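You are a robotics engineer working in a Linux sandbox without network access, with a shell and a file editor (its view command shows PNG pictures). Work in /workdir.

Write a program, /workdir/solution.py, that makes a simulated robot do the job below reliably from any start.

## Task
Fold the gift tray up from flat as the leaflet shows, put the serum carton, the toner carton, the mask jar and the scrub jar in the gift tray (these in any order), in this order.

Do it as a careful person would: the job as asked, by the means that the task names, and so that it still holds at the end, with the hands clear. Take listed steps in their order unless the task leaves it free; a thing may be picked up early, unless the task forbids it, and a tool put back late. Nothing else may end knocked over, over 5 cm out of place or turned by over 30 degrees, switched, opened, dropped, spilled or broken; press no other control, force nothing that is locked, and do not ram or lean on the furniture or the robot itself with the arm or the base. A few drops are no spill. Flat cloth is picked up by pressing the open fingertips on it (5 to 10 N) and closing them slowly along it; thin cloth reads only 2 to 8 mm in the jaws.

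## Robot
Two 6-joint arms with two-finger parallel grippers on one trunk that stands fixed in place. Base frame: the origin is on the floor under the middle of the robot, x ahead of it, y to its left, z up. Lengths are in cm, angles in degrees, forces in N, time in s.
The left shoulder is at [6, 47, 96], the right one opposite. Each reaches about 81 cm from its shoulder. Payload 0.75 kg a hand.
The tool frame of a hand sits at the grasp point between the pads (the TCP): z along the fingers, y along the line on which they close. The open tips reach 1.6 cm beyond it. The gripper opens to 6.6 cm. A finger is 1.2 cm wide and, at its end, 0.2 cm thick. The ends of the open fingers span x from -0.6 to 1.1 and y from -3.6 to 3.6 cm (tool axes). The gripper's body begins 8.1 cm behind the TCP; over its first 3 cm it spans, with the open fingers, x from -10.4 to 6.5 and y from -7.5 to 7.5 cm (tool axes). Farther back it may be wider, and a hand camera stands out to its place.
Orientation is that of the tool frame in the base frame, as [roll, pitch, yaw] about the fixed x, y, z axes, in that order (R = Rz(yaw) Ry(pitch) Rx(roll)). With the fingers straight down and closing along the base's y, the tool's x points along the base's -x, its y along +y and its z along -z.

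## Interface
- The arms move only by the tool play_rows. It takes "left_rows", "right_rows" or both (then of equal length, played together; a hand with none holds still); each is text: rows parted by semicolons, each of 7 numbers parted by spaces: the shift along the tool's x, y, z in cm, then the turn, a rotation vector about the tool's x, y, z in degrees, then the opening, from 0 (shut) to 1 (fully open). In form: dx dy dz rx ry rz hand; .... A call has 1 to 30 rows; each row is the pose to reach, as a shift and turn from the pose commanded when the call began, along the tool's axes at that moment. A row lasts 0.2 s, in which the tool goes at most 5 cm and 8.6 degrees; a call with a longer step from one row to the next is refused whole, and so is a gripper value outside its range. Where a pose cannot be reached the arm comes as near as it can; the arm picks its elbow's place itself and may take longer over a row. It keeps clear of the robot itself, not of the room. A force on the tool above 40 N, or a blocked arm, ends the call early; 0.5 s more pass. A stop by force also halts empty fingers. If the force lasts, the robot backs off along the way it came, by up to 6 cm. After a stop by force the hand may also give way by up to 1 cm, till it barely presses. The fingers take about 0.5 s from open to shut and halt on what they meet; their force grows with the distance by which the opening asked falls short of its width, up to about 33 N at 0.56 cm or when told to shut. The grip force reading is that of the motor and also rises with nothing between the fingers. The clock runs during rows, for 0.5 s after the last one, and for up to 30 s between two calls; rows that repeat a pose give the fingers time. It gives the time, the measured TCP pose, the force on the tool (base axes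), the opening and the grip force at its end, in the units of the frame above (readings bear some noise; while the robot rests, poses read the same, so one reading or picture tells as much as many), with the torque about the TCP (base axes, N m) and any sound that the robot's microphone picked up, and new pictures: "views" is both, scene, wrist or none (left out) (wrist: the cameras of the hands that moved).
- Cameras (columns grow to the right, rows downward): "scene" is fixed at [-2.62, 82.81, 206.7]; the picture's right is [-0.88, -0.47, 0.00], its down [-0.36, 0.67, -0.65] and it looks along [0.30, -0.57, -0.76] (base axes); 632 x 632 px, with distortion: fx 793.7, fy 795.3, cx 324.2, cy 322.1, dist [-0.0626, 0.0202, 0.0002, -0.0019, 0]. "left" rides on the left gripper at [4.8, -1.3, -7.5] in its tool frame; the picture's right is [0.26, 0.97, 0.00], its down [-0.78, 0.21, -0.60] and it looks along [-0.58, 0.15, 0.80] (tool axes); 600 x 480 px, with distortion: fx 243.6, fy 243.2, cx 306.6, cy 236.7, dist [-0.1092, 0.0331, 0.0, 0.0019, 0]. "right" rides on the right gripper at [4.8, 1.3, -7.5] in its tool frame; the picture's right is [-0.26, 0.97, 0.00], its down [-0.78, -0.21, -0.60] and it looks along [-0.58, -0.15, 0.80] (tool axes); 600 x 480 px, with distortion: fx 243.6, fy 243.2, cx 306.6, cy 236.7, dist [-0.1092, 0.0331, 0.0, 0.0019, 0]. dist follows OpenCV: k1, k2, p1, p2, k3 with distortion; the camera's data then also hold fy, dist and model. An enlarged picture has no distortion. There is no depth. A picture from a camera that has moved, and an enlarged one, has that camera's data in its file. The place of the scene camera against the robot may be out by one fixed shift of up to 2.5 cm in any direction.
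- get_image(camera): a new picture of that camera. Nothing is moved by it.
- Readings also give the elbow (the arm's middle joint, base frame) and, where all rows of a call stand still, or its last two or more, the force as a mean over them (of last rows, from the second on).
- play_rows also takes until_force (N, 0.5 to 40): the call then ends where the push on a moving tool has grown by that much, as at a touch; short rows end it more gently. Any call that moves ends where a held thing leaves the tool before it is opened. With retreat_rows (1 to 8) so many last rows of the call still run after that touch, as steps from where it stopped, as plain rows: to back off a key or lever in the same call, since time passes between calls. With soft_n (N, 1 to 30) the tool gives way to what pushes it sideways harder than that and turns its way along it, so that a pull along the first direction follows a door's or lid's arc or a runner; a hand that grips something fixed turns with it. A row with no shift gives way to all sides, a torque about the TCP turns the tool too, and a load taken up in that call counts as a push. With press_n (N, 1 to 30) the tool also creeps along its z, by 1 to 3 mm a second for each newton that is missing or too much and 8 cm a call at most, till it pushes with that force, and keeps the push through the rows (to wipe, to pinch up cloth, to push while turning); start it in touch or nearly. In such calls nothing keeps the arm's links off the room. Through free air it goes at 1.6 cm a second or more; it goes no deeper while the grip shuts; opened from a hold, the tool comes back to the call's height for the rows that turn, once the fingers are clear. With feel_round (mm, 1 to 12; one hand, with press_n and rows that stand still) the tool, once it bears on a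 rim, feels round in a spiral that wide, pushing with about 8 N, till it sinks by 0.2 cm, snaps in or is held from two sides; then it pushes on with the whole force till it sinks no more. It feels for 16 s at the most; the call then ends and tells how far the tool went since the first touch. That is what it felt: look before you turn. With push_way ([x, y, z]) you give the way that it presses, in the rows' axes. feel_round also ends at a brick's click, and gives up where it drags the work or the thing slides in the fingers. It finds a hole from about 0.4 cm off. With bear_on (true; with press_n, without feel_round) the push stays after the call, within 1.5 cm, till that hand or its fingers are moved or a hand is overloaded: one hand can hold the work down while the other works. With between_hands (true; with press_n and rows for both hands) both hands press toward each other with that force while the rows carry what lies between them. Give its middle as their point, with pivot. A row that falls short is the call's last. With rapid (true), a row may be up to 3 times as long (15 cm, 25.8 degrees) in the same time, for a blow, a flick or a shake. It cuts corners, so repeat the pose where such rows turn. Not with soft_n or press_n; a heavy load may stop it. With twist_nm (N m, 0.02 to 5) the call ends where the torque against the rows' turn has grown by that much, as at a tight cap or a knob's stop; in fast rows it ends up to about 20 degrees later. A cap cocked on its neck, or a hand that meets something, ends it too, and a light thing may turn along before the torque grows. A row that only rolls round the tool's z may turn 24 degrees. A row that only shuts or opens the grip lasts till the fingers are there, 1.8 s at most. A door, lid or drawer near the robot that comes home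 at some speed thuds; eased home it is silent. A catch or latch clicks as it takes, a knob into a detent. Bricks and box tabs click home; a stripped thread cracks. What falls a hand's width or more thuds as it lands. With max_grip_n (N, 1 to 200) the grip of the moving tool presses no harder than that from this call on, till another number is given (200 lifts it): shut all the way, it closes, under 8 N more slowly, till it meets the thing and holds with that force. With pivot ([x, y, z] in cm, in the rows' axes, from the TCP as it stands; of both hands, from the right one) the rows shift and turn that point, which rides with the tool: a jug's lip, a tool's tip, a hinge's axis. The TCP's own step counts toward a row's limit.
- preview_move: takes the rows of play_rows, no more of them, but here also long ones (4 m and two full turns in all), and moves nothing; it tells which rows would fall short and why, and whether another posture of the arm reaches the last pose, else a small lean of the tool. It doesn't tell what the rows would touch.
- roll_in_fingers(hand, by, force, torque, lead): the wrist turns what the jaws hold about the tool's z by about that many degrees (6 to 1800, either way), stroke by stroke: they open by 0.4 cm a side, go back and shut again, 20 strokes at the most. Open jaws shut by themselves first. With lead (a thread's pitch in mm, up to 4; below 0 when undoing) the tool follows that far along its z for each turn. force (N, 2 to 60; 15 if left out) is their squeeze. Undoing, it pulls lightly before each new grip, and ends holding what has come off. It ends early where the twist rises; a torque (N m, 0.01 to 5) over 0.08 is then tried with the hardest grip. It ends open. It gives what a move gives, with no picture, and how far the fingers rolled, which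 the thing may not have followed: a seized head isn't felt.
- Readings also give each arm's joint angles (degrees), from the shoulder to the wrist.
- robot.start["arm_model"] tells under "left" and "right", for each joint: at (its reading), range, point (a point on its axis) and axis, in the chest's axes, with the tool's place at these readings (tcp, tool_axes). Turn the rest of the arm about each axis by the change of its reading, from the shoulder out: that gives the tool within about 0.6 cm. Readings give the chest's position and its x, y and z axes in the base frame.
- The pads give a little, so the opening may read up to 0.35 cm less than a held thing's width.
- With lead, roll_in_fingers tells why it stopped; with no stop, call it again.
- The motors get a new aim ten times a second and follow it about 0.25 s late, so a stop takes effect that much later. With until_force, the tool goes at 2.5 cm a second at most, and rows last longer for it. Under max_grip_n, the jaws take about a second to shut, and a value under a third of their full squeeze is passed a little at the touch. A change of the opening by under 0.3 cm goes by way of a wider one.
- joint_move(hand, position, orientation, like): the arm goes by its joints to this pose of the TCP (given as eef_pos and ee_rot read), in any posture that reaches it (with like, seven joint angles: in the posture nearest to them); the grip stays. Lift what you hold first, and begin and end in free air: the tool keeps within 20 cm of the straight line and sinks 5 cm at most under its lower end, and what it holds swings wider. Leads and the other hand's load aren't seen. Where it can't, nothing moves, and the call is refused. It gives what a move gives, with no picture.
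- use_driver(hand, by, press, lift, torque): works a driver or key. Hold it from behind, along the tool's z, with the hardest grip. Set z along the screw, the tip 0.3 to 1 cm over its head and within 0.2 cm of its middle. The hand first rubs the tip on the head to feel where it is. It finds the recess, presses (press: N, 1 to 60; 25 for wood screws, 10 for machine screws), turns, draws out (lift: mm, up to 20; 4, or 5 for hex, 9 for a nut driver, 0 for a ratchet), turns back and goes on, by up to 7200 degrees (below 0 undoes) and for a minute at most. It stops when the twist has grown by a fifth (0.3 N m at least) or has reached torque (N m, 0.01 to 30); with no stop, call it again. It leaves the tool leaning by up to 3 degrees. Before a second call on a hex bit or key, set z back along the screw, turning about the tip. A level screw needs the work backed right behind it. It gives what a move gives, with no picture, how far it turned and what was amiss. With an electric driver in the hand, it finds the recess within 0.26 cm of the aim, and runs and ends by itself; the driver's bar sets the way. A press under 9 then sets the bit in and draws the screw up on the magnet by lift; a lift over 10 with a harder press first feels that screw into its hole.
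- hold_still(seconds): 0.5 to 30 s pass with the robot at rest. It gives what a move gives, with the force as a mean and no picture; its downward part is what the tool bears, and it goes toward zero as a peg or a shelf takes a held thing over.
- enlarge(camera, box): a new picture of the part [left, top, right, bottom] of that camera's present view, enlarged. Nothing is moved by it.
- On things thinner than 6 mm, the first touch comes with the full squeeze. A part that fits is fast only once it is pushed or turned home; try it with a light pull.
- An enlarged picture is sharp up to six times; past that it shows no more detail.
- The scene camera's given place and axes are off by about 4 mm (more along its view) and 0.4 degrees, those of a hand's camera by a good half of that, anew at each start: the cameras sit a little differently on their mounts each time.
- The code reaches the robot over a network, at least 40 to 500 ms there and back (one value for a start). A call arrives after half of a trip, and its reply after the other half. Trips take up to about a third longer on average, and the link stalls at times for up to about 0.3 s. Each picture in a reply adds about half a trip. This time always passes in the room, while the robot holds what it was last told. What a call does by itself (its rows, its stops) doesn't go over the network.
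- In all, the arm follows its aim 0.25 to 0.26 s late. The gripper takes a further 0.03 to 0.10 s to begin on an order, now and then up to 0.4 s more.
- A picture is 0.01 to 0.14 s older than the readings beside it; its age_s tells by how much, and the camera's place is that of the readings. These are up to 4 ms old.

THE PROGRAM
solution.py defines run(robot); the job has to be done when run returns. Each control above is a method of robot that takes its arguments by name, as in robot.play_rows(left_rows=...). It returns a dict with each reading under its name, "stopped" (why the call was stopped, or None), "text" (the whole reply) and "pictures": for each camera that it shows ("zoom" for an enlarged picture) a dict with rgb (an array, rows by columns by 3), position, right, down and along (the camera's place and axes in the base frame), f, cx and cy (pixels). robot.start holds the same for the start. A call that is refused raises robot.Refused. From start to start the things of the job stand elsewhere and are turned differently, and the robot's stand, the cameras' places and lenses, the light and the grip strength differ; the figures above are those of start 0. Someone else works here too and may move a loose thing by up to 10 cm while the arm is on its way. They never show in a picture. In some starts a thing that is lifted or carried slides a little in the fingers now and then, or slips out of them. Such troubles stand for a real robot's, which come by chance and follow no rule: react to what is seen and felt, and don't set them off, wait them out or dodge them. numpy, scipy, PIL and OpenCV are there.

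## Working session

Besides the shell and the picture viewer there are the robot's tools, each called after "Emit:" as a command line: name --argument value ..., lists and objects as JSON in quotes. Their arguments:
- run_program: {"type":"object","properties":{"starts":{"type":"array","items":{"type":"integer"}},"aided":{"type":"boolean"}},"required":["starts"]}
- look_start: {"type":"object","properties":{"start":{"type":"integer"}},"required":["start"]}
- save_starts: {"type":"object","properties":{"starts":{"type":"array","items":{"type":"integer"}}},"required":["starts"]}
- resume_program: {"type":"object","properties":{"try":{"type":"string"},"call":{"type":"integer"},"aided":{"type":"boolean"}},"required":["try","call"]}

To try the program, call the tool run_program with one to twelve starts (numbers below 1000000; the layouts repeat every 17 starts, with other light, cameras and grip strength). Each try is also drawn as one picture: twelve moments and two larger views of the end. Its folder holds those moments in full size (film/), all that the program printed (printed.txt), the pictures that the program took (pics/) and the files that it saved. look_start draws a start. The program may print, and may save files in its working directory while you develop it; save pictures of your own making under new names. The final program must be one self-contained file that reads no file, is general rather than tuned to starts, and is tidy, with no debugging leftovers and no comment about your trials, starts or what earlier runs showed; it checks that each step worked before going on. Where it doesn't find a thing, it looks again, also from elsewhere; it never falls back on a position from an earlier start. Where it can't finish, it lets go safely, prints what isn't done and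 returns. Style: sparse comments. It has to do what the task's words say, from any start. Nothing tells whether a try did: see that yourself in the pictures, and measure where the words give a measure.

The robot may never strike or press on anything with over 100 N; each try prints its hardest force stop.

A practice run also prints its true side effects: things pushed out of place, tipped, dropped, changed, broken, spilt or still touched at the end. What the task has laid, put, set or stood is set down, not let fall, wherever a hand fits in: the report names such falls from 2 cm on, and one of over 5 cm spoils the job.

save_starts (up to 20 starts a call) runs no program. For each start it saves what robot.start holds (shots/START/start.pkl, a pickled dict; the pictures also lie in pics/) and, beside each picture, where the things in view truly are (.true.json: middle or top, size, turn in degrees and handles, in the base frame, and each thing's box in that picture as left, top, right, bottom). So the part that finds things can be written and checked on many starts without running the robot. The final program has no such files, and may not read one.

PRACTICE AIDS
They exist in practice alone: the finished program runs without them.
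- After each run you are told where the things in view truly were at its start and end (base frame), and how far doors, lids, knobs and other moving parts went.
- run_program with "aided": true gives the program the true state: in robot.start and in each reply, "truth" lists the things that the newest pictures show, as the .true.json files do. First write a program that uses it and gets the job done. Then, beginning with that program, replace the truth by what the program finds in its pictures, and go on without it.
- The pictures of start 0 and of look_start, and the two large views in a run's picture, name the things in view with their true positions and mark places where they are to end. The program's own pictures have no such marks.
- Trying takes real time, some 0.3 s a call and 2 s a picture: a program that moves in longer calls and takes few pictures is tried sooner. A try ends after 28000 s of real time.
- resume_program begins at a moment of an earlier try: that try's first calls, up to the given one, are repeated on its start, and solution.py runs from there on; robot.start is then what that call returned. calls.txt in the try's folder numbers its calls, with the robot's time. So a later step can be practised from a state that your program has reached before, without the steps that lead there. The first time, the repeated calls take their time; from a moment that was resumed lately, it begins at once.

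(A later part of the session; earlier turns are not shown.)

```bash
cd /workdir; cat src/b_model.py; cat src/c_fold.py
```

```text
# ---------------------------------------------------------------- the things

HALF_WIDTH, HALF_LENGTH, WALL, CARD = 7.15, 12.55, 5.0, 0.3
BOARD = (36, 72, 0.8)
CARTON, JAR = (10, 3.5, 3.5), (4.5, 4.5, 4)
WALLS = [('wall', wall) for wall in (FRONT, BACK)]
EARS = [('ear', side, wall) for side in (RIGHT, LEFT) for wall in (FRONT, BACK)]
FLAPS = {side: [(part, side) for part in ('outer', 'top', 'inner')] for side in (RIGHT, LEFT)}
HINGES = WALLS + EARS + FLAPS[RIGHT] + FLAPS[LEFT]
CLOSED = (90, 88, 92)


def flap_shapes(side):
    """The shapes in which an end flap comes to rest, from closed to flat."""
    return [dict(zip(FLAPS[side], angles)) for angles in (CLOSED, (48, 48, 5), (52, 45, 72), (18, 0, 0), (0, 0, 0))]


def raised(wall):
    """A long wall as it stands after creasing, with its ears splayed out."""
    return {('wall', wall): 92, ('ear', LEFT, wall): -40, ('ear', RIGHT, wall): -40}


def strip(length, near, far, start=0):
    return np.array([(start, -near), (length, -far), (length, far), (start, near)])


TAB = np.array([(4.82, 2.4), (5.12, 2.6), (5.12, 4.95), (4.82, 5.15)])
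PANELS = {'base': strip(HALF_WIDTH, HALF_LENGTH, HALF_LENGTH, -HALF_WIDTH), 'wall': strip(WALL, 12.3, 12.3),
          'ear': np.array([(0, 0.27), (6.2, 0.27), (6.6, 0.7), (6.6, 3.22), (4.15, 4.52), (0, 4.78)]),
          'outer': strip(5.15, 7.23, 7.23), 'top': strip(0.63, 6.83, 6.83),
          'inner': np.vstack([(0, -6.82), (4.82, -6.55), TAB[::-1] * [1, -1], TAB, (4.82, 6.55), (0, 6.82)])}
SHAPES = [PANELS['base']] + [PANELS[hinge[0]] for hinge in HINGES]


class Tray:
    """The card: the place of its base on the board and the angle of each crease."""

    def __init__(self, origin, yaw, angle=None):
        self.origin, self.yaw, self.angle = np.array(origin, float), yaw, dict(angle or dict.fromkeys(HINGES, 0))
        self.axes = Rz(yaw)

    def vector(self):
        return np.array([*self.origin, self.yaw, *(self.angle[hinge] for hinge in HINGES)], float)

    @staticmethod
    def of(vector):
        return Tray(vector[:3], vector[3], zip(HINGES, vector[4:]))

    def bent(self, angle):
        return Tray(self.origin, self.yaw, {**self.angle, **angle})

    def frames(self):
        """For each panel its origin, the direction away from its crease and the direction along it."""
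        u, v, z = self.axes.T
        middle = self.origin + z * CARD / 2
        frames = {'base': (middle, u, v)}
        for wall in FRONT, BACK:
            a, foot = self.angle['wall', wall], middle + wall * HALF_WIDTH * u
            up, inward = wall * cos(a) * u + sin(a) * z, cos(a) * z - wall * sin(a) * u
            frames['wall', wall] = foot, up, v
            for side in SIDES:
                a = self.angle['ear', side, wall]
                frames['ear', side, wall] = foot + side * 12.3 * v, side * cos(a) * v + sin(a) * inward, up
        for side in SIDES:
            a, foot = 0, middle + side * HALF_LENGTH * v
            for hinge in FLAPS[side]:
                a += self.angle[hinge]
                frames[hinge] = foot, side * cos(a) * v + sin(a) * z, u
                foot = foot + PANELS[hinge[0]][1, 0] * frames[hinge][1]
        return np.array([frames[key] for key in ['base'] + HINGES])

    def place(self, panels, spots):
        """Spots on panels, given by their numbers, in the base frame."""
        frames = self.frames()[panels]
        return frames[..., 0, :] + spots[:, :1] * frames[..., 1, :] + spots[:, 1:] * frames[..., 2, :]

    def closed(self, side):
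        """An end wall stays upright only while its tabs hold it."""
        return self.angle['outer', side] > 78

    def settled(self):
        """The tray with its creases within what the card allows."""
        tray = self.bent({hinge: np.clip(self.angle[hinge], -50 if hinge in EARS else 0, 98) for hinge in HINGES})
        for side in filter(self.closed, SIDES):
            tray = tray.bent(dict(zip(FLAPS[side][1:], CLOSED[1:])))
        return tray

    def flap_edge(self, side):
        angles = np.cumsum([self.angle[hinge] for hinge in FLAPS[side]])
        lengths = np.array([5.15, 0.63, 4.82])
        return HALF_LENGTH + lengths @ cos(angles), CARD / 2 + lengths @ sin(angles)

    def holds(self, thing):
        if thing.centre is None or not (self.closed(LEFT) and self.closed(RIGHT)):
            return False
        return (abs((thing.outline() - self.origin) @ self.axes)[:, :2] < (HALF_WIDTH + 0.5, HALF_LENGTH)).all()

    def walls(self):
        boxes = [((sign * HALF_WIDTH, 0, 2.6), (0.4, 25, 5.2)) for sign in (-1, 1)]
        boxes += [((0, sign * 12.2, 2.7), (14.4, 1, 5.4)) for sign in (-1, 1)]
        return [Thing('wall', size, self.origin + self.axes @ centre, self.yaw) for centre, size in boxes]


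class Thing:
    """A box or an upright cylinder."""

    def __init__(self, name, size, centre=None, yaw=0):
        self.name, self.size, self.centre, self.yaw = name, np.array(size, float), centre, yaw
        self.round, self.seen = 'jar' in name, False

    def moved(self, centre, yaw):
        return Thing(self.name, self.size, centre, yaw)

    def distance(self, points):
        local = np.abs((points - self.centre) @ Rz(self.yaw))
        if self.round:
            local = np.c_[np.hypot(local[:, 0], local[:, 1]), np.zeros(len(local)), local[:, 2]]
        beyond = local - self.size / 2
        return np.linalg.norm(np.maximum(beyond, 0), axis=1) + np.minimum(beyond.max(axis=1), 0)

    def rim(self):
        """Spots round its middle and their outward normals, in its own axes."""
        if self.round:
            normals = np.array([(cos(a), sin(a), 0) for a in range(0, 360, 15)])
            return normals * self.size / 2, normals
        spots = [(x, y, 0) for x in np.linspace(-0.85, 0.85, 8) for y in (-1, 1)] + [(x, y, 0) for x in (-1, 1) for y in (-0.5, -0.2, 0.2, 0.5)]
        return spots * self.size / 2, np.trunc(spots)

    def outline(self):
        spots = self.rim()[0] if self.round else [(x, y, 0) for x in np.linspace(-1, 1, 7) for y in (-1, 1)] * self.size / 2
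        return self.centre + spots @ Rz(self.yaw).T
# ---------------------------------------------------------------- folding

class Folder:
    """The folding moves. Places are in the tray's frame: u to the back, v to the left, z above the board."""

    def at(self, u, v, z):
        return self.tray.origin + self.tray.axes @ [u, v, z]

    def local(self, point):
        return self.tray.axes.T @ (point - self.tray.origin)

    def posture(self, side, lean, pitch=0, spin=90):
        """Leaning toward the hand's own side, pitched to the back; the jaws close along u (spin 90) or v (0)."""
        return self.tray.axes @ Rx(-side * lean) @ Ry(pitch) @ Rz(-side * spin) @ DOWN

    def tip(self, u, v, z, R, gap=0, finger=0, push=(0, 0, 0), rows=1):
        return tip(self.at(u, v, z), R, gap, finger, self.tray.axes @ push, rows)

    def go(self, side, ways, step=3.5, **options):
        self.rig.move({side: ways}, step, **options)

    def choose(self, side, make, options):
        """The first option whose waypoints the hand reaches clear of the goods, else the clearest it reaches."""
        best, best_room = None, -np.inf
        for option in options:
            ways = make(*option)
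            if self.rig.hands[side].reaches(ways):
                room = self.room(ways)
                if room > best_room:
                    best, best_room = option, room
                if room > 0.6:
                    break
        if best is None:
            raise Trouble(f'the {SIDES[side]} hand cannot reach its work')
        return best

    def touch(self, side, make, level, finger=0):
        """Lowers a fingertip along make(z, push) until it bears on something; returns the height found."""
        hand = self.rig.hands[side]
        for depth in np.arange(0.2, 2.3, 0.5):
            self.go(side, [make(level - depth, (0, 0, -3))], 0.7)
            if hand.force[2] > 7:
                break
        return self.local(hand.tip(finger))[2]

    def hold(self, side, u, v, lean, pitch=0, force=18, height=8, spin=90, aside=0):
        """Presses the card onto the board with shut fingers, which also tells how high they truly are."""
        def make(lean, pitch):
            R = self.posture(side, lean, pitch, spin)
            return [self.tip(u + aside, v, height, R), self.tip(u + aside, v, 2.5, R), self.tip(u, v, CARD, R)]

        ways = make(*self.choose(side, make, [(lean + a, pitch - b) for a, b in ((0, 0), (0, 10), (5, 20), (8, 30))]))
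        hand, R = self.rig.hands[side], ways[0].R
        self.go(side, ways[:2])
        found = self.touch(side, lambda z, push: self.tip(u, v, z, R, push=push), CARD)
        hand.offset[2] = np.clip(hand.offset[2] + found - CARD, -1.2, 1.2)
        self.go(side, [self.tip(u, v, CARD + 0.3, R, push=(0, 0, -3)), self.tip(u, v, CARD - 0.1, R, push=(0, 0, -force), rows=2)])

    def let_go(self, side, height=8):
        hand = self.rig.hands[side]
        R = hand.pose(hand.goal)[1]
        u, v, z = self.local(hand.tip())
        self.go(side, [self.tip(u, v, z, R, hand.gap), self.tip(u, v, max(z, height), R, hand.gap)])

    def start_long_walls(self):
        """With the back wall held down, lifts the blank by its front edge, takes the front wall in the jaws
        and bends it as the base comes down, so that both long creases take a set."""
        self.outcomes = [{('wall', FRONT): 42, ('wall', BACK): 20}]
        holder = RIGHT if self.tray.origin[1] < 0 else LEFT
        side, v = -holder, np.clip(-self.tray.origin[1], -7, 7)
        self.hold(holder, HALF_WIDTH + 3.3, v + holder, 30, 0, spin=0, height=4)
        hand, v, edge, reach = self.rig.hands[side], v + 3 * side, -HALF_WIDTH - WALL, HALF_WIDTH * 2 + WALL

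        def finger(u, z, push=(0, 0, 0), slope=8):
            # Against the flat card the lowest corner of the fingertip leads, or it would ride over the edge.
            return self.tip(u, v, z, self.posture(side, 20, -slope, 122 if slope == 8 else 90), OPEN, -side, push)

        def arc(angle, force, below=0, slope=8):
            return finger(edge + reach * (1 - cos(angle)) + below * sin(slope), floor + reach * sin(angle) - below * cos(slope),
                          (force * cos(angle), 0, min(1.5, angle / 2 - 0.5) - force * sin(angle)), slope)

        def jaws(base, wall, gap, rows=1):
            u, z = HALF_WIDTH * (1 - 2 * cos(base)) - 2.2 * cos(wall), 0.15 + 2 * HALF_WIDTH * sin(base) + 2.2 * sin(wall)
            return self.tip(u, v, z, self.posture(side, 20, wall - 90), gap, rows=rows)

        if self.tray.angle['wall', FRONT] > 65:
            self.go(side, [self.tip(-HALF_WIDTH, v, 9, self.posture(side, 20), 4), jaws(0, 90, 4), jaws(0, 90, 0, 6)], 2)
            self.go(side, [jaws(base, 90 - base / 2.7, 0) for base in range(6, 55, 6)], 1)
        else:
            for force in 6, 8, 7:
                self.go(side, [finger(edge - 1.4, 9), finger(edge - 1.4, 2)])
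                floor = self.touch(side, lambda z, push: finger(edge - 1.4, z, push), 0, -side)
                self.go(side, [finger(u, floor - 0.1, (push, 0, -1.5)) for u, push in
                               ((edge - 1, 0), (edge + 0.2, force / 2), (edge + 0.2, force))], 0.7)
                edge = np.clip(self.local(hand.tip(-side))[0], edge - 0.4, edge + 1)
                self.go(side, [arc(a, force) for a in (0, 1, 2, 3, 4.5, 6, 8, 10)], 1)
                if hand.force[0] > -3.5:
                    continue
                self.go(side, [arc(a, force) for a in range(14, 39, 4)], 1.2)
                self.go(side, [arc(a, 3) for a in range(38, 20, -4)] + [finger(edge - 1.2, 4.5), finger(edge - 1, floor + 0.25, slope=15)], 1.6)
                self.go(side, [arc(9, 4, 2.8, 15)] + [arc(a, 4, 2.8, np.interp(a, [10, 40], [15, 20])) for a in range(14, 55, 4)], 0.9)
                self.go(side, [jaws(54, 70, 0, 6), jaws(54, 70, 0, 4)])
                if hand.width > 0.12:
                    break
            else:
                raise Trouble('the front edge of the blank does not come up')
        self.go(side, [jaws(b, w, 0) for b, w in ((50, 80), (42, 92), (32, 104), (20, 115))], 1)
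        self.go(side, [jaws(22, 90, 0), jaws(24, 72, 0), jaws(24, 72, 4, 4)], 1)
        self.go(side, [self.tip(-8.5, v, 14, self.posture(side, 20, -15), 4)])
        self.let_go(holder, 6)

    def plow(self, side, wall, v, angle, lean, slope=15):
        """Carries the raised edge of a long wall up on the pad of the outer finger and pushes the wall over."""
        hand, finger = self.rig.hands[side], wall * side
        R = self.posture(side, lean, wall * slope)

        def way(u, z, push=(0, 0)):
            return self.tip(wall * u, v, z, R, OPEN, finger, (-wall * push[0], 0, push[1]))

        start = max(0.15, WALL * sin(angle) - 1.5)
        ways = []
        for a in np.arange(angle, 90 - slope, 6):
            below = min(1.5, WALL * sin(a) - start + 0.15, 0.8 + (a - angle) / 40 + start)
            z = 0.15 + WALL * sin(a) - below
            lift = 0 if a == angle else np.interp(a, [10, 50], [4, 0])
            ways.append(way(HALF_WIDTH + WALL * cos(a) - below * np.tan(np.radians(slope)), z, (np.interp(a, [12, 30], [7, 4]), lift)))
        for a in range(85, 116, 10):
            ways.append(way(HALF_WIDTH + 3.6 * cos(a) + 0.15, 0.15 + 3.6 * sin(a), (4 * sin(a), 4 * cos(a))))
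        return ways, [way(7.5, 3.8), way(11.8, 3.8), way(11.8, 7)]

    def crease(self, side, wall, v):
        """Presses a half raised long wall nearly flat onto the base, so that it stands upright when let go."""
        def make(lean, pitch):
            R = self.posture(side, lean, wall * pitch)

            def on(a, force, rows=1):
                return self.tip(wall * (HALF_WIDTH + 4.2 * cos(a) + 0.2 * sin(a)), v, 0.15 + 4.2 * sin(a) - 0.2 * cos(a), R,
                                push=(-wall * force * sin(a), 0, force * cos(a)), rows=rows)

            return ([self.tip(wall * 12.8, v, 7, R), self.tip(wall * 12.8, v, 2, R)] + [on(a, 4) for a in range(40, 141, 10)]
                    + [on(150, 12), on(157, 22), on(157, 22, 20)] + [on(a, 0) for a in (140, 120, 100, 80)] + [self.tip(wall * 9, v, 8, R)])

        ways = make(*self.choose(side, make, [(27, 12), (22, 12), (28, 5), (35, 0)]))
        self.go(side, ways[:2])
        self.go(side, ways[2:-5], 1)
        self.go(side, ways[-5:], 1.6)

    def fold_wall(self, wall):
        angle = self.tray.angle['wall', wall]
        if angle < 11:
            return self.start_long_walls()
        self.outcomes = [raised(wall), {('wall', wall): 55}]
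        side = wall * (RIGHT if self.tray.origin[1] < 0 else LEFT)
        edge = HALF_WIDTH + WALL * cos(angle)

        def make(v, lean):
            ways, back = self.plow(side, wall, v, angle, lean)
            down = [self.tip(wall * (edge + 1), v, z, ways[0].R, OPEN, wall * side) for z in (7, 2.5, 0.2)]
            return down + ways + back

        v, lean = self.choose(side, make, [(side * v, lean) for v in (6, 9, 3, 0, 11, -3) for lean in (20, 30)])
        ways = make(v, lean)
        self.hold(-side, -1.5 * wall, v - 8 * side, 30, -5 * wall)
        if angle < 38:
            self.go(side, ways[:2])
            self.go(side, ways[2:4], 0.8)
            self.go(side, ways[4:-3], 0.8)
            self.go(side, ways[-3:])
        self.crease(side, wall, v)
        self.let_go(-side)

    def fold_ear(self, side, wall):
        """Sweeps an ear round its crease with the inner finger and pinches it against its wall."""
        def make(lean, pitch):
            R, slant = self.posture(side, lean, pitch), np.tan(np.radians(pitch))

            def sweep(u, v, gap, z=1.6, more=0):
                return self.tip(wall * u + slant * (z - 3), side * v, z, self.posture(side, lean + more, pitch), gap, -wall * side)

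            def pinch(gap, rows):
                return self.tip(wall * HALF_WIDTH + slant * 1.8, side * 8, 1.8, R, gap, rows=rows)

            return [sweep(10.3, 9.5, 0, 7), sweep(10.3, 9.5, 0),
                    sweep(10.7, 13.5, 0), sweep(9.7, 15.5, 0), sweep(7.2, 16.3, 2), sweep(4.7, 15.5, 5),
                    sweep(3.2, 13.1, 6.2), sweep(3.1, 11, 6.1), sweep(3.6, 9, 5), sweep(4.4, 8, 3.8),
                    pinch(2.4, 1), pinch(2, 2), pinch(2, 1),
                    sweep(4.4, 8, 3.7), sweep(3.2, 7, 5, 2, 3), sweep(3, 5.5, 5.5, 4, 7), sweep(3.4, 7, 6, 7.5, 7), sweep(3.4, 12, 6, 10)]

        self.outcomes = [{('ear', side, wall): 90}]
        ways = make(*self.choose(side, make, [(20, 0), (25, -5), (30, -10), (35, -15), (35, -25)]))
        self.go(side, ways[:1])
        self.hold(-side, wall * 6.1, -side * 7.7, 20, force=13, height=9, aside=-wall * 1.5)
        self.go(side, ways[1:2])
        self.go(side, ways[2:6], 1)
        self.go(side, ways[6:10], 1)
        self.go(side, ways[10:13], 1)
        self.go(side, ways[13:], 1.2)
        self.let_go(-side, 9)

    def end_way(self, side, v, z, lean, gap, finger, push=(0, 0), rows=1, pitch=0):
        """A fingertip over the tray's middle line, with the jaws closing along it; push is inward and upward."""
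        return self.tip(0, side * v, z, self.posture(side, lean, pitch, 0), gap, finger * side, (0, -side * push[0], push[1]), rows)

    def start_flap(self, side):
        """Takes an ear in the jaws and tips the tray over that end, so that the board bends the flap."""
        def make(wall, lean):
            pivot = self.at(0, side * HALF_LENGTH, 0)
            grip = self.tip(wall * 4.3, side * 12.35, 1.8, self.posture(side, lean, 0, 0))

            def tipped(angle, force=5, rows=1):
                Q = self.tray.axes @ Rx(-side * angle) @ self.tray.axes.T
                return Way(pivot + Q @ (grip.p - pivot), Q @ grip.R, 0, -force * UP, rows=rows)

            return ([Way(grip.p + z * UP, grip.R, 4) for z in (6, 0)] + [tipped(0, 0, 5)]
                    + [tipped(a) for a in np.linspace(4, 48 - lean, 12)] + [tipped(48 - lean, rows=5)]
                    + [tipped(a, 3) for a in np.linspace(48 - lean, 0, 10)] + [Way(grip.p, grip.R, 2, rows=4), Way(grip.p + 8 * UP, grip.R, 2)])

        ways = make(*self.choose(side, make, [(FRONT, 0), (BACK, 0), (FRONT, 5)]))
        self.rig.move({side: ways[:1], -side: [self.tip(0, -side * 28, 20, self.posture(-side, 15))]})
        self.go(side, ways[1:3], 2)
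        self.go(side, ways[3:16])
        self.go(side, ways[16:-2])
        self.go(side, ways[-2:])

    def square_wall(self, side, wall):
        """Nudges a long wall upright."""
        def make(lean, pitch):
            R = self.posture(side, lean, wall * pitch)
            return [self.tip(wall * u, side * 8, z, R, push=(-wall * force, 0, 0)) for u, z, force in
                    ((10, 6.5, 0), (10, 4, 0), (7.4, 4, 2), (7.4, 4, 2), (10, 4, 0), (10, 6.5, 0))]

        ways = make(*self.choose(side, make, [(20, 15), (25, 8), (30, 0), (35, -10)]))
        self.go(side, ways[:2])
        self.go(side, ways[2:4], 0.7)
        self.go(side, ways[4:], 2)

    def raise_flap(self, side):
        """Carries the flap's edge up on the pad of the outer finger and bends the flap over the ears."""
        def way(v, z, lean=30, push=(0, 0), rows=1):
            return self.end_way(side, v, z, lean, OPEN, 1, push, rows)

        def over(a, force, rows=1):
            return way(HALF_LENGTH - 1.65 * sin(a) + 0.15 * cos(a), 5.3 + 1.65 * cos(a) + 0.15 * sin(a), 30, (force * cos(a) + 1, -force * sin(a)), rows)

        def on(a):
            r = np.interp(a, [0, 10, 25, 60], [reach, reach - 0.5, min(reach - 0.8, 8.6), 7])
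            squeeze = np.interp(a, [0, 30, 50], [3, 2, 0])
            return way(HALF_LENGTH + r * cos(a) + 0.2 * sin(a), 0.15 + r * sin(a), 30,
                       (squeeze * cos(a) + 1.5 * sin(a), 1.5 * cos(a) - squeeze * sin(a)))

        v, z = self.tray.flap_edge(side)
        reach = v - z * np.tan(np.radians(30)) - HALF_LENGTH
        self.go(side, [way(max(v, 22) + 1.2, 12), way(max(v, 22) + 1.2, 2)])
        self.go(side, [way(max(v, 22) + 1.2, 0.1), way(HALF_LENGTH + reach, 0.1, 30, (3, 0))], 0.7)
        self.go(side, [on(a) for a in range(3, 31, 3)], 0.6)
        self.go(side, [on(a) for a in range(35, 86, 5)], 0.8)
        self.go(side, [over(a, 6) for a in range(0, 106, 15)] + [over(105, 6, 6)], 0.4)
        self.go(side, [way(11, 6.3), way(12.5, 7.8), way(16, 8), way(20, 9), way(21, 12)], 1.2)

    def roll_over(self, side):
        """Turns the inner panel down between the jaws and works its two tabs into their slots."""
        def inner(v, z, lean, gap, push=(0, 0), rows=1):
            return self.end_way(side, v, z, lean, gap, -1, push, rows, pitch)

        def straddle(v, z, lean, push, rows=1, squeeze=0):
            gap = (12.7 - v) / cos(lean) if lean > 0 else (12.7 - v) * cos(lean) + (5.3 - z) * sin(lean)
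            return inner(v, z, lean, max(0, gap - squeeze), push, rows)

        def outer(a, force):
            return self.end_way(side, HALF_LENGTH + 4 * cos(a) + 0.15, 0.15 + 4 * sin(a), 38, OPEN, 1, (force * sin(a), force * cos(a)))

        hand = self.rig.hands[side]
        pitch, = self.choose(side, lambda pitch: [self.end_way(side, 8.5, z, -4, 3.6, -1, pitch=pitch) for z in (0.3, 9)],
                             [(0,), (-6,), (-12,), (-18,)])
        if self.tray.angle['top', side] + self.tray.angle['inner', side] < 80:
            start = max(self.tray.flap_edge(side)[0], HALF_LENGTH + WALL * cos(self.tray.angle['outer', side]), 16.2) + 1.8
            self.go(side, [inner(start, 13, 22, 3), inner(start, 5.8, 22, 3)])
            self.go(side, [inner(16, 6, 22, 5), inner(12.7, 6.9, 22, OPEN, (1, 0))], 1)
            self.go(side, [inner(11, 6.8, 22, OPEN, (1, -1)), inner(9.6, 6.3, 22, OPEN, (1, -1)), inner(8.8, 5.7, 22, OPEN, (1, -1))], 0.6)
        else:
            self.go(side, [self.end_way(side, v, z, 38, OPEN, 1) for v, z in ((20, 11), (20, 5), (18, 2.5))])
            self.go(side, [outer(a, 3) for a in range(35, 91, 11)], 0.6)
        self.go(side, [straddle(8.7, 5.4, 22, (3, -3), 3), straddle(8.7, 4.5, 16, (3, -3)), straddle(8.9, 3.7, 8, (3, -3)),
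                       straddle(9.2, 2.8, 2, (3, -3)), straddle(9.7, 1.9, 0, (3, -3)), straddle(9.8, 0.7, -2, (3, -3))], 0.4)
        miss = side * self.local(hand.tip(side))[1] - 12.85
        self.tray = Tray(self.at(0, side * np.clip(miss, -0.8, 0.8), 0), self.tray.yaw, self.tray.angle)
        for _ in range(4):
            # Pushed from above, the tabs would dig into the base short of their slots.
            z = self.local(hand.tip(-side))[2]
            self.go(side, [straddle(9.9, z, -2, (2, 0), 2), straddle(10.7, z - 0.1, -2, (1, 0), 2, 0.3),
                           straddle(11.3, z - 0.15, -2, (1, 0), 2, 0.4), straddle(11.8, z - 0.15, -2, (1, 0), 3, 0.7)], 0.4)
            if hand.width < 1.8:
                break
            self.go(side, [straddle(9.6, z, -2, (2, 0), 3), straddle(9.6, 0.7, -2, (2, -3), 2)])
        for _ in range(3):
            if hand.width > 1.8 or hand.clicks >= 2:
                break
            self.go(side, [inner(11.65, self.local(hand.tip(-side))[2], -1, 1.1, rows=3), inner(11.65, 1.4, 0, 1.1, rows=3)])
            self.go(side, [inner(12.2, 1.4, 0, 0, rows=7)], max_grip_n=9)
            self.go(side, [inner(12.2, 0.5, 0, 0, (0, -15), 5)])
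        z = max(0.8, self.local(hand.tip(-side))[2])
        self.go(side, [inner(11.6, z, 0, max(1.3, hand.width), rows=3), inner(8.6, z + 0.2, 0, OPEN, rows=4), inner(8.6, 9, 0, OPEN)], max_grip_n=200)

    def seat_tabs(self, side):
        """Presses on the top of a closed end wall, which drives its tabs home."""
        def make(pitch):
            return [self.tip(0, side * 11.5, z, self.posture(side, -4, pitch)) for z in (9, 6.5)]

        ways = make(*self.choose(side, make, [(0,), (-8,), (-16,), (-24,)]))
        R = ways[0].R
        self.go(side, ways)
        self.go(side, [self.tip(0, side * 11.5, 5.2, R, push=(0, 0, -force)) for force in (3, 15)], 0.5)
        self.go(side, [self.tip(0, side * 11.5, 9, R)])
        self.seated.add(side)

    def pull(self, distance):
        """Draws the blank toward the robot, and square to it, by the back edges of its two flaps."""
        def way(side, u, z, push=0):
            return self.tip(u, side * 21, z, self.posture(side, 20, -12, 75), push=(0, 0, -push))

        self.rig.move({side: [way(side, 8.4, 8), way(side, 8.4, 2)] for side in SIDES})
        floor = {side: self.touch(side, lambda z, push: way(side, 8.4, z, 3), 0) for side in SIDES}
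        skew = 21 * sin(self.tray.yaw)
        self.rig.move({side: [way(side, 6.8, floor[side], 3), way(side, 6.8 - distance + side * skew, floor[side], 3)] for side in SIDES}, 0.8)
        self.rig.move({side: [way(side, 7.8 - distance + side * skew, z) for z in (0.5, 8)] for side in SIDES})
        self.tray = Tray(self.at(-distance, 0, 0), 0)
        self.calibrate()

    def drag(self, home):
        """Takes a long wall in the jaws and slides the tray back to where it is worked on."""
        side, Q = LEFT if self.tray.origin[1] > 0 else RIGHT, home.axes @ self.tray.axes.T

        def make(wall, lean):
            grip = self.tip(wall * HALF_WIDTH, 0, 2, self.posture(side, lean))
            there = home.origin + Q @ (grip.p - self.tray.origin)
            return [Way(grip.p + 7 * UP, grip.R, 4), Way(grip.p, grip.R, 4), Way(grip.p, grip.R, 0, rows=6),
                    Way(there, Q @ grip.R, 0, rows=6), Way(there, Q @ grip.R, 3, rows=4), Way(there + 7 * UP, Q @ grip.R, 3)]

        walls = (FRONT, BACK) if self.tray.origin[0] > home.origin[0] else (BACK, FRONT)
        ways = make(*self.choose(side, make, [(wall, lean) for wall in walls for lean in (10, 20, 30)]))
        self.stand_by(-side)
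        self.go(side, ways[:1])
        self.go(side, ways[1:], 1)
        self.tray = Tray(home.origin, home.yaw, self.tray.angle)

    def square_walls(self, side):
        """Leaves the other hand holding the tray down."""
        self.rig.move({-side: [self.tip(0, -side * 12, 13, self.posture(-side, 15, 0, 0))],
                       side: [self.tip(0, side * 14, 13, self.posture(side, 20))]})
        self.hold(-side, 0, -side * 5, 20, spin=0, height=9)
        for wall in FRONT, BACK:
            self.square_wall(side, wall)

    def fold_end(self, side):
        """Gives a flat end flap its first bend, or rolls a bent one over the ears and into its slots."""
        outer, top, _ = (self.tray.angle[hinge] for hinge in FLAPS[side])
        self.seated.discard(side)
        if not self.tray.closed(side):
            self.rig.hands[side].clicks = 0
        if outer < 6:
            if not self.tray.closed(-side):
                self.square_walls(side)
                self.let_go(-side, 9)
                self.let_go(side, 9)
                self.look()
            self.outcomes = flap_shapes(side)[3:]
            return self.start_flap(side)
        self.outcomes = flap_shapes(side)
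        self.square_walls(side)
        if outer + top < 65:
            self.raise_flap(side)
            self.peek(side)
            if self.tray.angle['outer', side] + self.tray.angle['top', side] < 65:
                raise Trouble(f'the {SIDES[side]} flap did not come up')
        self.roll_over(side)
        self.let_go(-side, 9)
```

```bash
cd /workdir; cat src/d_pack.py; cat src/f_job.py; cat dev/dbg.py; cat mk3 mkres lg; cat dev/r1.py
```

```text
# ---------------------------------------------------------------- moving the goods

CARRY, HOVER = 7.0, 4.5


class Grip:
    """A hand's posture at a thing. Pitch is about the closing line and stays the same while the thing is held."""

    def __init__(self, centre, azimuth, pitch, roll):
        self.centre, self.azimuth, self.pitch, self.roll = centre, azimuth, pitch, roll
        self.rise = max(0.55, 0.2 + abs(roll) / 22)

    def way(self, height, gap, rows=1):
        frame = Rz(self.azimuth) @ Rx(self.roll)
        p = self.centre + frame @ UP * (self.rise + min(height, HOVER)) + UP * max(0, height - HOVER)
        return Way(p, frame @ Ry(self.pitch) @ DOWN, gap, rows=rows)


class Packer:
    def obstacles(self, but=None):
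        things = [thing for thing in self.goods if thing is not but and thing.centre is not None]
        return things + (self.tray.walls() if self.tray.angle['wall', FRONT] > 45 else [])

    def room(self, ways, things=None):
        """How near the hand comes to anything at the waypoints."""
        things = self.goods if things is None else things
        points = np.vstack([hand_points(way.p, way.R, way.gap) for way in ways])
        low = min((way.p + BODY @ way.R.T)[:, 2].min() for way in ways) - self.tray.origin[2] - 1
        points = points[points[:, 2] < self.tray.origin[2] + 8]
        return min([thing.distance(points).min() for thing in things if thing.centre is not None and len(points)] + [3, low])

    def best_grip(self, side, thing, centre, azimuths, pitch, rolls, gap):
        """The most upright grip at this place that the hand reaches with room to spare, and its cost."""
        hand, best, things = self.rig.hands[side], (np.inf, None), self.obstacles(thing)
        for roll in rolls:
            for azimuth, cost in azimuths:
                cost += abs(roll) / 4
                grip = Grip(centre, azimuth, pitch, roll)
                ways = [grip.way(height, gap) for height in (CARRY + 2, HOVER, 2, 0)]
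                if cost >= best[0] or not hand.arm.spans(ways[0]) or not hand.arm.spans(ways[-1]):
                    continue
                cost += 12 * max(0, 0.9 - self.room(ways, things))
                if cost < best[0] and hand.reaches([ways[0], ways[-1]]):
                    best = cost, grip
        return best

    def plan_transfer(self, thing, places):
        """The hand and its grips to take a thing to the cheapest of the places, given as (centre, yaw, cost)."""
        best = np.inf, None
        turns = range(0, 360, 20) if thing.round else (0, 180)
        for side in SIDES:
            for pitch in (0, -10, 10, -20, 20, -28, 28, -35, 35, -42, 42):
                cost = abs(pitch) / 12
                if cost >= best[0]:
                    continue
                more, pick = self.best_grip(side, thing, thing.centre, [(thing.yaw + a, abs(sin((thing.yaw + a) / 2))) for a in turns],
                                            pitch, [0] if thing.round else [0, -7, 7, -14, 14, -21, 21, -28, 28], OPEN)
                for centre, yaw, extra in places:
                    if cost + more + extra >= best[0]:
                        continue
                    last, put = self.best_grip(side, thing, centre, [(yaw + a, abs(sin((yaw + a - pick.azimuth) / 2))) for a in turns],
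                                               pitch, [0, -6, 6, -12, 12], thing.size[1] + 1)
                    if cost + more + extra + last < best[0]:
                        best = cost + more + extra + last, (side, pick, put)
        return best

    def route(self, side, way):
        """Waypoints to a pose by even turns of the joints, without sinking on the way."""
        hand = self.rig.hands[side]
        q, z, ways = hand.solve(way.p, way.R), hand.pose(hand.goal)[0][2], []
        parts = int(np.abs(q - hand.goal).max() / 20) + 1
        for f in np.arange(1, parts + 1) / parts:
            p, R = hand.pose(hand.goal + (q - hand.goal) * f)
            ways.append(Way([*p[:2], max(p[2], z + (way.p[2] - z) * f)], R, way.gap))
        return ways

    def travel(self, side, way, **options):
        self.go(side, self.route(side, way), 3, **options)

    def stand_by(self, side):
        self.travel(side, Way([36, side * 38, self.tray.origin[2] + 22], Rz(-side * 45) @ DOWN, OPEN))

    def approach(self, thing, places):
        """Brings a hand over a thing, following it if it has been moved; returns the hand and its two grips."""
        for _ in range(4):
            plan = self.plan_transfer(thing, places)[1]
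            if not plan:
                raise Trouble(f'there is no way to move the {thing.name}')
            side, pick, put = plan
            was = thing.moved(thing.centre, thing.yaw)
            self.stand_by(-side)
            self.travel(side, pick.way(CARRY + 2, OPEN))
            self.go(side, [pick.way(HOVER, OPEN)])
            self.inspect(side, thing)
            swing = 0 if thing.round else (thing.yaw - was.yaw + 90) % 180 - 90
            if np.linalg.norm(thing.centre - was.centre) < 2 and abs(swing) < 12:
                pick.centre, pick.azimuth, put.rise = thing.centre, pick.azimuth + swing, pick.rise
                return side, pick, put
            self.go(side, [pick.way(CARRY + 2, OPEN)])
        raise Trouble(f'the {thing.name} keeps moving')

    def set_down(self, side, grip):
        hand = self.rig.hands[side]
        self.travel(side, grip.way(CARRY, 0), carrying=True)
        self.go(side, [grip.way(HOVER, 0), grip.way(3, 0)], 1.2, carrying=True)
        if hand.force[2] > 15:
            raise Trouble('something lies where the load is to go')
        self.go(side, [grip.way(-0.2, 0)], 0.6, carrying=True)
        gap = hand.width + 1.1
        self.go(side, [grip.way(-0.2, gap), grip.way(-0.2, gap, 3), grip.way(HOVER, gap), grip.way(CARRY + 2, gap)], 1.5)

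    def transfer(self, thing, places):
        """Takes a thing to one of the places and sets it down there, or else back where it was."""
        thing.seen = False
        side, pick, put = self.approach(thing, places)
        hand, thing.seen = self.rig.hands[side], False
        self.go(side, [pick.way(HOVER - 0.5, OPEN), pick.way(0, OPEN)], 1.2)
        self.go(side, [pick.way(0, 0, 5), pick.way(0, 0, 2)])
        if not -0.6 < hand.width - thing.size[1] < 0.9:
            self.go(side, [pick.way(0, OPEN, 3)])
            raise Trouble(f'the {thing.name} is not in the jaws')
        try:
            self.go(side, [pick.way(HOVER, 0), pick.way(CARRY, 0)], 1.5, carrying=True)
            self.set_down(side, put)
        except Trouble:
            if hand.laden():
                self.let_go(side, CARRY + 1)
                self.set_down(side, pick)
            raise
        thing.centre, thing.yaw = put.centre, put.azimuth

    def in_the_way(self, thing, pull, margin=0):
        """Whether a thing lies where the card or the fingers will go, the blank being drawn forward by pull."""
        u, v, _ = np.array([self.local(p) for p in thing.outline()]).T
        zones = ((-16, 17, 13), (-14, 14.5, 20.5), (-8.5, 10, 25.5), (-4.5, 6.5, 29))
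        if pull:
            zones = [(front - pull, back - pull, half) for front, back, half in zones] + [(-12.5, 12.5, 19), (-8, 11, 25)]
        return any(((u > front - margin) & (u < back + margin) & (abs(v) < half + margin)).any() for front, back, half in zones)

    def park(self, thing, pull):
        """Moves a thing to a free place on the board that the folding leaves alone."""
        places, others = [], self.obstacles(thing)
        for u, v, yaw in grid(np.arange(-14, 16.1, 1.5), np.arange(-33, 33.1, 1.5), (0,) if thing.round else (0, 45, 90, 135)):
            centre = self.board.centre + Rz(self.board.yaw) @ [u, v, (BOARD[2] + thing.size[2]) / 2]
            there = thing.moved(centre, self.board.yaw + yaw)
            if abs(v) < 15 or centre[0] < 29 or self.in_the_way(there, pull, 1.2):
                continue
            space = min([5] + [other.distance(there.outline()).min() for other in others])
            if space > 2.5:
                places.append((centre, there.yaw, np.linalg.norm(centre - thing.centre) / 12 + max(0, centre[0] - 52) / 4 + 5 - space))
        self.transfer(thing, sorted(places, key=lambda place: place[2])[:12])

    def pack(self, thing):
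        if not thing.seen:
            raise Trouble(f'the {thing.name} is not to be seen')
        spots = [(-2.5, 0), (3.3, 0)] if thing.round else [(0.4, 7.3), (0.4, -7.3)]
        places = [thing.moved(self.at(u, v, CARD + thing.size[2] / 2), self.tray.yaw) for u, v in spots]
        packed = [other for other in self.goods if other is not thing and self.tray.holds(other)]
        self.transfer(thing, [(place.centre, place.yaw, 0) for place in places
                              if all(other.distance(place.centre[None])[0] > 1 for other in packed)])


# ---------------------------------------------------------------- the job

class Job(Eyes, Folder, Packer):
    def __init__(self, robot):
        self.rig = Rig(robot)
        self.goods = [Thing('serum carton', CARTON), Thing('toner carton', CARTON), Thing('mask jar', JAR), Thing('scrub jar', JAR)]
        self.tray = self.board = self.home = None
        self.colours, self.errors = {}, {}
        self.outcomes, self.seated, self.tries = [], set(), Counter()

    def pull_needed(self):
        """A far blank is drawn so far that its edge overhangs the board's, but no farther than its base lies safe."""
        ahead = (Rz(-self.board.yaw) @ (self.board.centre - self.tray.origin))[0]
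        pull = min(max(self.tray.origin[0] - 39.7, 6.85 - ahead), 12 - ahead)
        return pull if self.tray.origin[0] > 42.5 and pull > 1.5 else 0

    def chores(self, stuck):
        """What helps the folding along but is not asked for."""
        tray = self.tray
        flat = tray.angle['wall', FRONT] < 11
        pull = self.pull_needed() if flat else 0
        for thing in self.goods:
            if thing.seen and not tray.closed(LEFT if self.local(thing.centre)[1] > 0 else RIGHT):
                if self.in_the_way(thing, pull, 0 if flat else -1.5):
                    yield f'clear the {thing.name} away', partial(self.park, thing, pull)
        if pull:
            yield 'draw the blank near', partial(self.pull, pull)
        if flat or self.home is None:
            self.home = Tray([np.clip(tray.origin[0], 39.5, 42.3), *tray.origin[1:]], 0)
        astray = max(np.linalg.norm(tray.origin - self.home.origin) / 4, abs(tray.yaw) / 10)
        if min(tray.angle[hinge] for hinge in WALLS) > 65 and astray > (0.4 if stuck else 1) and not any(map(tray.holds, self.goods)):
            yield 'slide the tray back', partial(self.drag, self.home)

    def folds(self):
        tray, names = self.tray, {FRONT: 'front', BACK: 'back'}
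        for wall in FRONT, BACK:
            if tray.angle['wall', wall] < 65:
                yield f'raise the {names[wall]} wall', partial(self.fold_wall, wall)
        for _, side, wall in EARS:
            if tray.angle['ear', side, wall] < 68 and tray.angle['outer', side] < 33:
                yield f'fold in the {SIDES[side]} {names[wall]} ear', partial(self.fold_ear, side, wall)
        for side in RIGHT, LEFT:
            if not tray.closed(side):
                yield f'close the {SIDES[side]} end', partial(self.fold_end, side)

    def tabs(self):
        """An end wall can look closed while only friction holds it; each of its tabs clicks as it takes."""
        for side in filter(self.tray.closed, SIDES):
            if self.rig.hands[side].clicks < 2:
                yield f'latch the {SIDES[side]} tabs', partial(self.fold_end, side)
            if side not in self.seated:
                yield f'seat the {SIDES[side]} tabs', partial(self.seat_tabs, side)

    def loads(self):
        """The jars go in first, side by side in the middle, and the one from the farther side first."""
        def order(thing):
            return not thing.round, thing.centre is None or self.local(thing.centre)[1] * self.tray.origin[1] > 0

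        for thing in sorted(self.goods, key=order):
            if not (thing.seen and self.tray.holds(thing)):
                yield f'put the {thing.name} in the tray', partial(self.pack, thing)

    def next_step(self, stuck):
        """The first step that has tries left. Nothing is packed while a fold is missing."""
        needed = list(self.folds())[:1] or list(self.loads())
        steps = [step for step in needed if self.tries[step[0]] < 6]
        first = [step for step in (*self.chores(stuck), *self.tabs()) if self.tries[step[0]] < 3]
        return (first + steps)[0] if steps else None

    def back_off(self):
        """Lets go of whatever the hands have, setting a load down first, and lifts them clear."""
        for side in sorted(SIDES, key=lambda side: -self.rig.hands[side].p[2]):
            hand = self.rig.hands[side]
            for _ in range(3):
                try:
                    if hand.laden():
                        u, v, z = self.local(hand.tip())
                        for z in np.arange(z, 0, -1):
                            self.go(side, [self.tip(u, v, z, hand.pose(hand.goal)[1])])
                            if hand.force[2] > 10:
                                break
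                    p, R = hand.p - hand.offset, hand.R
                    gap = min(OPEN, hand.width + 1.2)
                    self.go(side, [Way(p, R, gap, rows=3), Way([*p[:2], max(p[2], self.tray.origin[2] + 13)], R, gap)], 1.5, max_grip_n=200)
                    break
                except Trouble as trouble:
                    print(trouble)

    def work(self):
        self.find_blank()
        stuck, failures = False, 0
        while failures < 25:
            try:
                self.survey(self.look())
                step = self.next_step(stuck)
                if step is None:
                    return
                self.tries[step[0]] += 1
                step[1]()
                stuck = False
            except Trouble as trouble:
                print(trouble)
                stuck, failures = True, failures + 1
                self.back_off()


def run(robot):
    job = Job(robot)
    try:
        job.work()
    except (Trouble, GiveUp) as trouble:
        print(trouble)
        job.back_off()
    left = [name for name, _ in (*job.folds(), *job.tabs(), *job.loads())]
    print('Not done: ' + '; '.join(left) if left else 'The tray is folded and packed.')

# ======== development wrapper
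import pickle,sys,builtins,traceback
np.set_printoptions(precision=1, suppress=True, linewidth=200)
def log(*a):
    with open('log.txt','a') as f: builtins.print(*a,file=f)
def print(*a):
    log('!!',*a); builtins.print(*[str(x)[:110] for x in a])
KEYS={'front wall':('wall',-1),'back wall':('wall',1)}
for s,n in SIDES.items():
    KEYS.update({n+' front ear':('ear',s,-1),n+' back ear':('ear',s,1),n+' outer wall':('outer',s),n+' wall top':('top',s),n+' inner wall':('inner',s)})
SHORT={k:''.join(w[0] for w in n.split()) for n,k in KEYS.items()}
_Rig=Rig
class Rig(_Rig):
    def __init__(S,robot):
        _Rig.__init__(S,robot); S.truth={}; S.n=0; S.t=0; S.pics=[]
    def call(S,control,**a):
        r=_Rig.call(S,control,**a); S.n+=1; S.t=r.get('time',S.t)
        for t in r.get('truth') or []: S.truth[t['name']]=t
        for l in r['text'].split('\n'):
            if not re.match(r'(time|left|right|chest|stops so far|taken|[0-9.]+ times|$)',l) or 'short' in l or 'reach' in l: log('   >>',l[:200])
        return r
    def ang(S):
        if 'gift tray' not in S.truth: return ''
        T=S.truth['gift tray']
        return ' '.join(f"{''.join(w[0] for w in n.split()[2:])}={t['now']:.0f}" for n,t in sorted(S.truth.items()) if abs(t.get('now',0))>1.5)+f" T{T['centre'][0]},{T['centre'][1]},{T['yaw']+90:.0f}"
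    def move(S,ways,step=3.5,**o):
        f=sys._getframe(1)
        while f.f_code.co_name in('go','travel'): f=f.f_back
        try: return _Rig.move(S,ways,step,**o)
        finally:
            if f.f_code.co_name not in ('look_from','stand_by'):
              for s in ways:
                H=S.hands[s]
                log(f'[{S.n}] {f.f_code.co_name} {H.name[0]} {S.job.local(H.tip(-1))}{S.job.local(H.tip(1)) if H.width>0.3 else ""} w{H.width:.2f} e{H.p-H.arm.pose(H.goal)[0]} o{H.offset[2]:.1f} F{H.force.round()} q5={H.q[4]:.0f}',S.ang())
_View=View
class View(_View):
    def __init__(S,picture,*a):
        _View.__init__(S,picture,*a); S.args=({**picture,'rgb':cv2.imencode('.png',picture['rgb'])[1]},*a)
_follow=follow_tray; _locate=locate; K=[0]
def dump(views,**k):
    K[0]+=1; pickle.dump(dict(views=[(v.args,v.error) for v in views],**k),open(f'v{K[0]:03d}.pkl','wb')); return K[0]
def follow_tray(views,tray,outcomes,held=False):
    t,w=_follow(views,tray,outcomes,held)
    k=dump(views,was=tray.vector(),outcomes=outcomes,held=held,tray=t.vector(),truth=JOB.rig.truth)
    log(f'LOOK v{k} t={JOB.rig.t:.0f} {t.vector()[:4]} w={w:.3f}',' '.join(f'{SHORT[h]}={t.angle[h]:.0f}' for h in HINGES if abs(t.angle[h])>3),'|',JOB.rig.ang())
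    return t,w
def locate(views,thing,centres,yaws,level):
    f,sc=_locate(views,thing,centres,yaws,level); t=JOB.rig.truth.get(thing.name)
    k=dump(views,name=thing.name,size=thing.size,found=(f.centre,f.yaw),centres=centres) if len(views)==1 or sc<0.5 else ''
    log(f'SPOT v{k} {thing.name} n={len(views)} {f.centre} {f.yaw:.0f} s={sc:.2f}',(t['centre'],t['yaw']) if t else '')
    return f,sc
_Job=Job
class Job(_Job):
    def __init__(S,robot):
        global JOB
        _Job.__init__(S,robot); S.rig.job=JOB=S
    def calibrate(S):
        ok=_Job.calibrate(S); log('CAL',ok,S.tray.vector()[:4],*S.errors.values(),S.rig.ang()); return ok
    def next_step(S,stuck):
        s=_Job.next_step(S,stuck)
        if s: log('STEP',s[0],S.tries[s[0]]+1)
        return s
    def work(S):
        try: _Job.work(S)
        except (Trouble,GiveUp): raise
        except Exception: log(traceback.format_exc()); builtins.print(traceback.format_exc()[-400:])
        builtins.print('retried:',{k:v for k,v in S.tries.items() if v>1+('end' in k or 'front wall' in k)})
#!/bin/bash
cd /workdir; cat src/a_kin.py src/b_model.py src/c_fold.py src/d_pack.py src/e_see.py src/f_job.py "$@" > solution.py; python3 -m pyflakes solution.py 2>/dev/null | grep -v redefin; python3 -c "import ast;ast.parse(open('solution.py').read())"
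#!/usr/bin/env python3
# mkres CODEFILE RUN:CALL ... : builds solution.py that resumes with the state logged before that call
import sys,re,glob,pickle,subprocess
import numpy as np
S={}
for a in sys.argv[2:]:
    r,c=a.split(':'); c=int(c)
    t=float(open(f'/workdir/runs/{r}/calls.txt').read().split('\n')[c-1].split()[1])
    off={'l':0,'r':0}; v=None
    for l in open(f'/workdir/runs/{r}/log.txt'):
        m=re.match(r'\[(\d+)\] \w+ ([lr]) .* o(-?[\d.]+) F',l)
        if m and int(m[1])>c: break
        if m: off[m[2]]=float(m[3])
        m=re.match(r'LOOK v(\d+) t=(\d+)',l)
        if m and int(m[2])<=t+1:
            v=int(m[1]); d=pickle.load(open(f'/workdir/runs/{r}/v{v:03d}.pkl','rb'))
            if len(d['views'])==3: full=d
    S[t]=dict(tray=d['tray'].round(2).tolist(),off={1:off['l'],-1:off['r']},errors={k:np.round(w[0][3],3).tolist() for k,w in zip((0,1,-1),full['views'])},
              colours={k:(np.round(w[0][1][0],3).tolist(),float(w[0][1][1])) for k,w in zip((0,1,-1),full['views'])})
open('/tmp/state.py','w').write(f'''
STATES={S!r}
def resumed(robot):
    job=Job(robot); s=STATES[min(STATES,key=lambda t:abs(t-robot.start['time']))]
    job.tray=Tray.of(np.array(s['tray'])); job.errors={{k:np.array(e) for k,e in s['errors'].items()}}
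    job.colours={{k:(np.array(c[0]),c[1]) for k,c in s['colours'].items()}}
    for side,h in job.rig.hands.items():
        h.offset[2]=s['off'][side]; h.skew=rotation(job.errors[side][:3]); h.read(robot.start)
    for t in robot.start.get('truth') or []: job.rig.truth[t['name']]=t
    log('RESUMED',job.tray.vector()[:4],job.rig.ang())
    return job
''')
subprocess.run(['/workdir/mk3','dev/dbg.py','/tmp/state.py',sys.argv[1]])
#!/bin/bash
# lg RUN PATTERN
grep -E "${2:-.}" $(ls /workdir/runs/$1/log.txt | head -1) | sed -e 's/ q5=[0-9]*//' -e 's/\. \+/ /g' -e 's/\[ \+/[/g' -e 's/  */ /g' -e 's/ [lr][bf]e=-[34][0-9]//g' -e 's/ [lr][bf]e=\(8[4-9]\|9[0-5]\)//g' -e 's/ [bf]w=\(8[89]\|9[0-8]\)//g' | cut -c1-${W:-190}
def run(robot):
    job=resumed(robot); side=RIGHT; h=job.rig.hands[side]
    w=job.tip(0, side * 19, 16, job.posture(side, 15, 0, 0), OPEN)
    job.rig.jump(side,w); job.go(side,[w])
    h.offset[2]+=DZ
    job.roll_over(side)
    print('clicks',h.clicks,job.rig.ang())
DZ=-0.45
```

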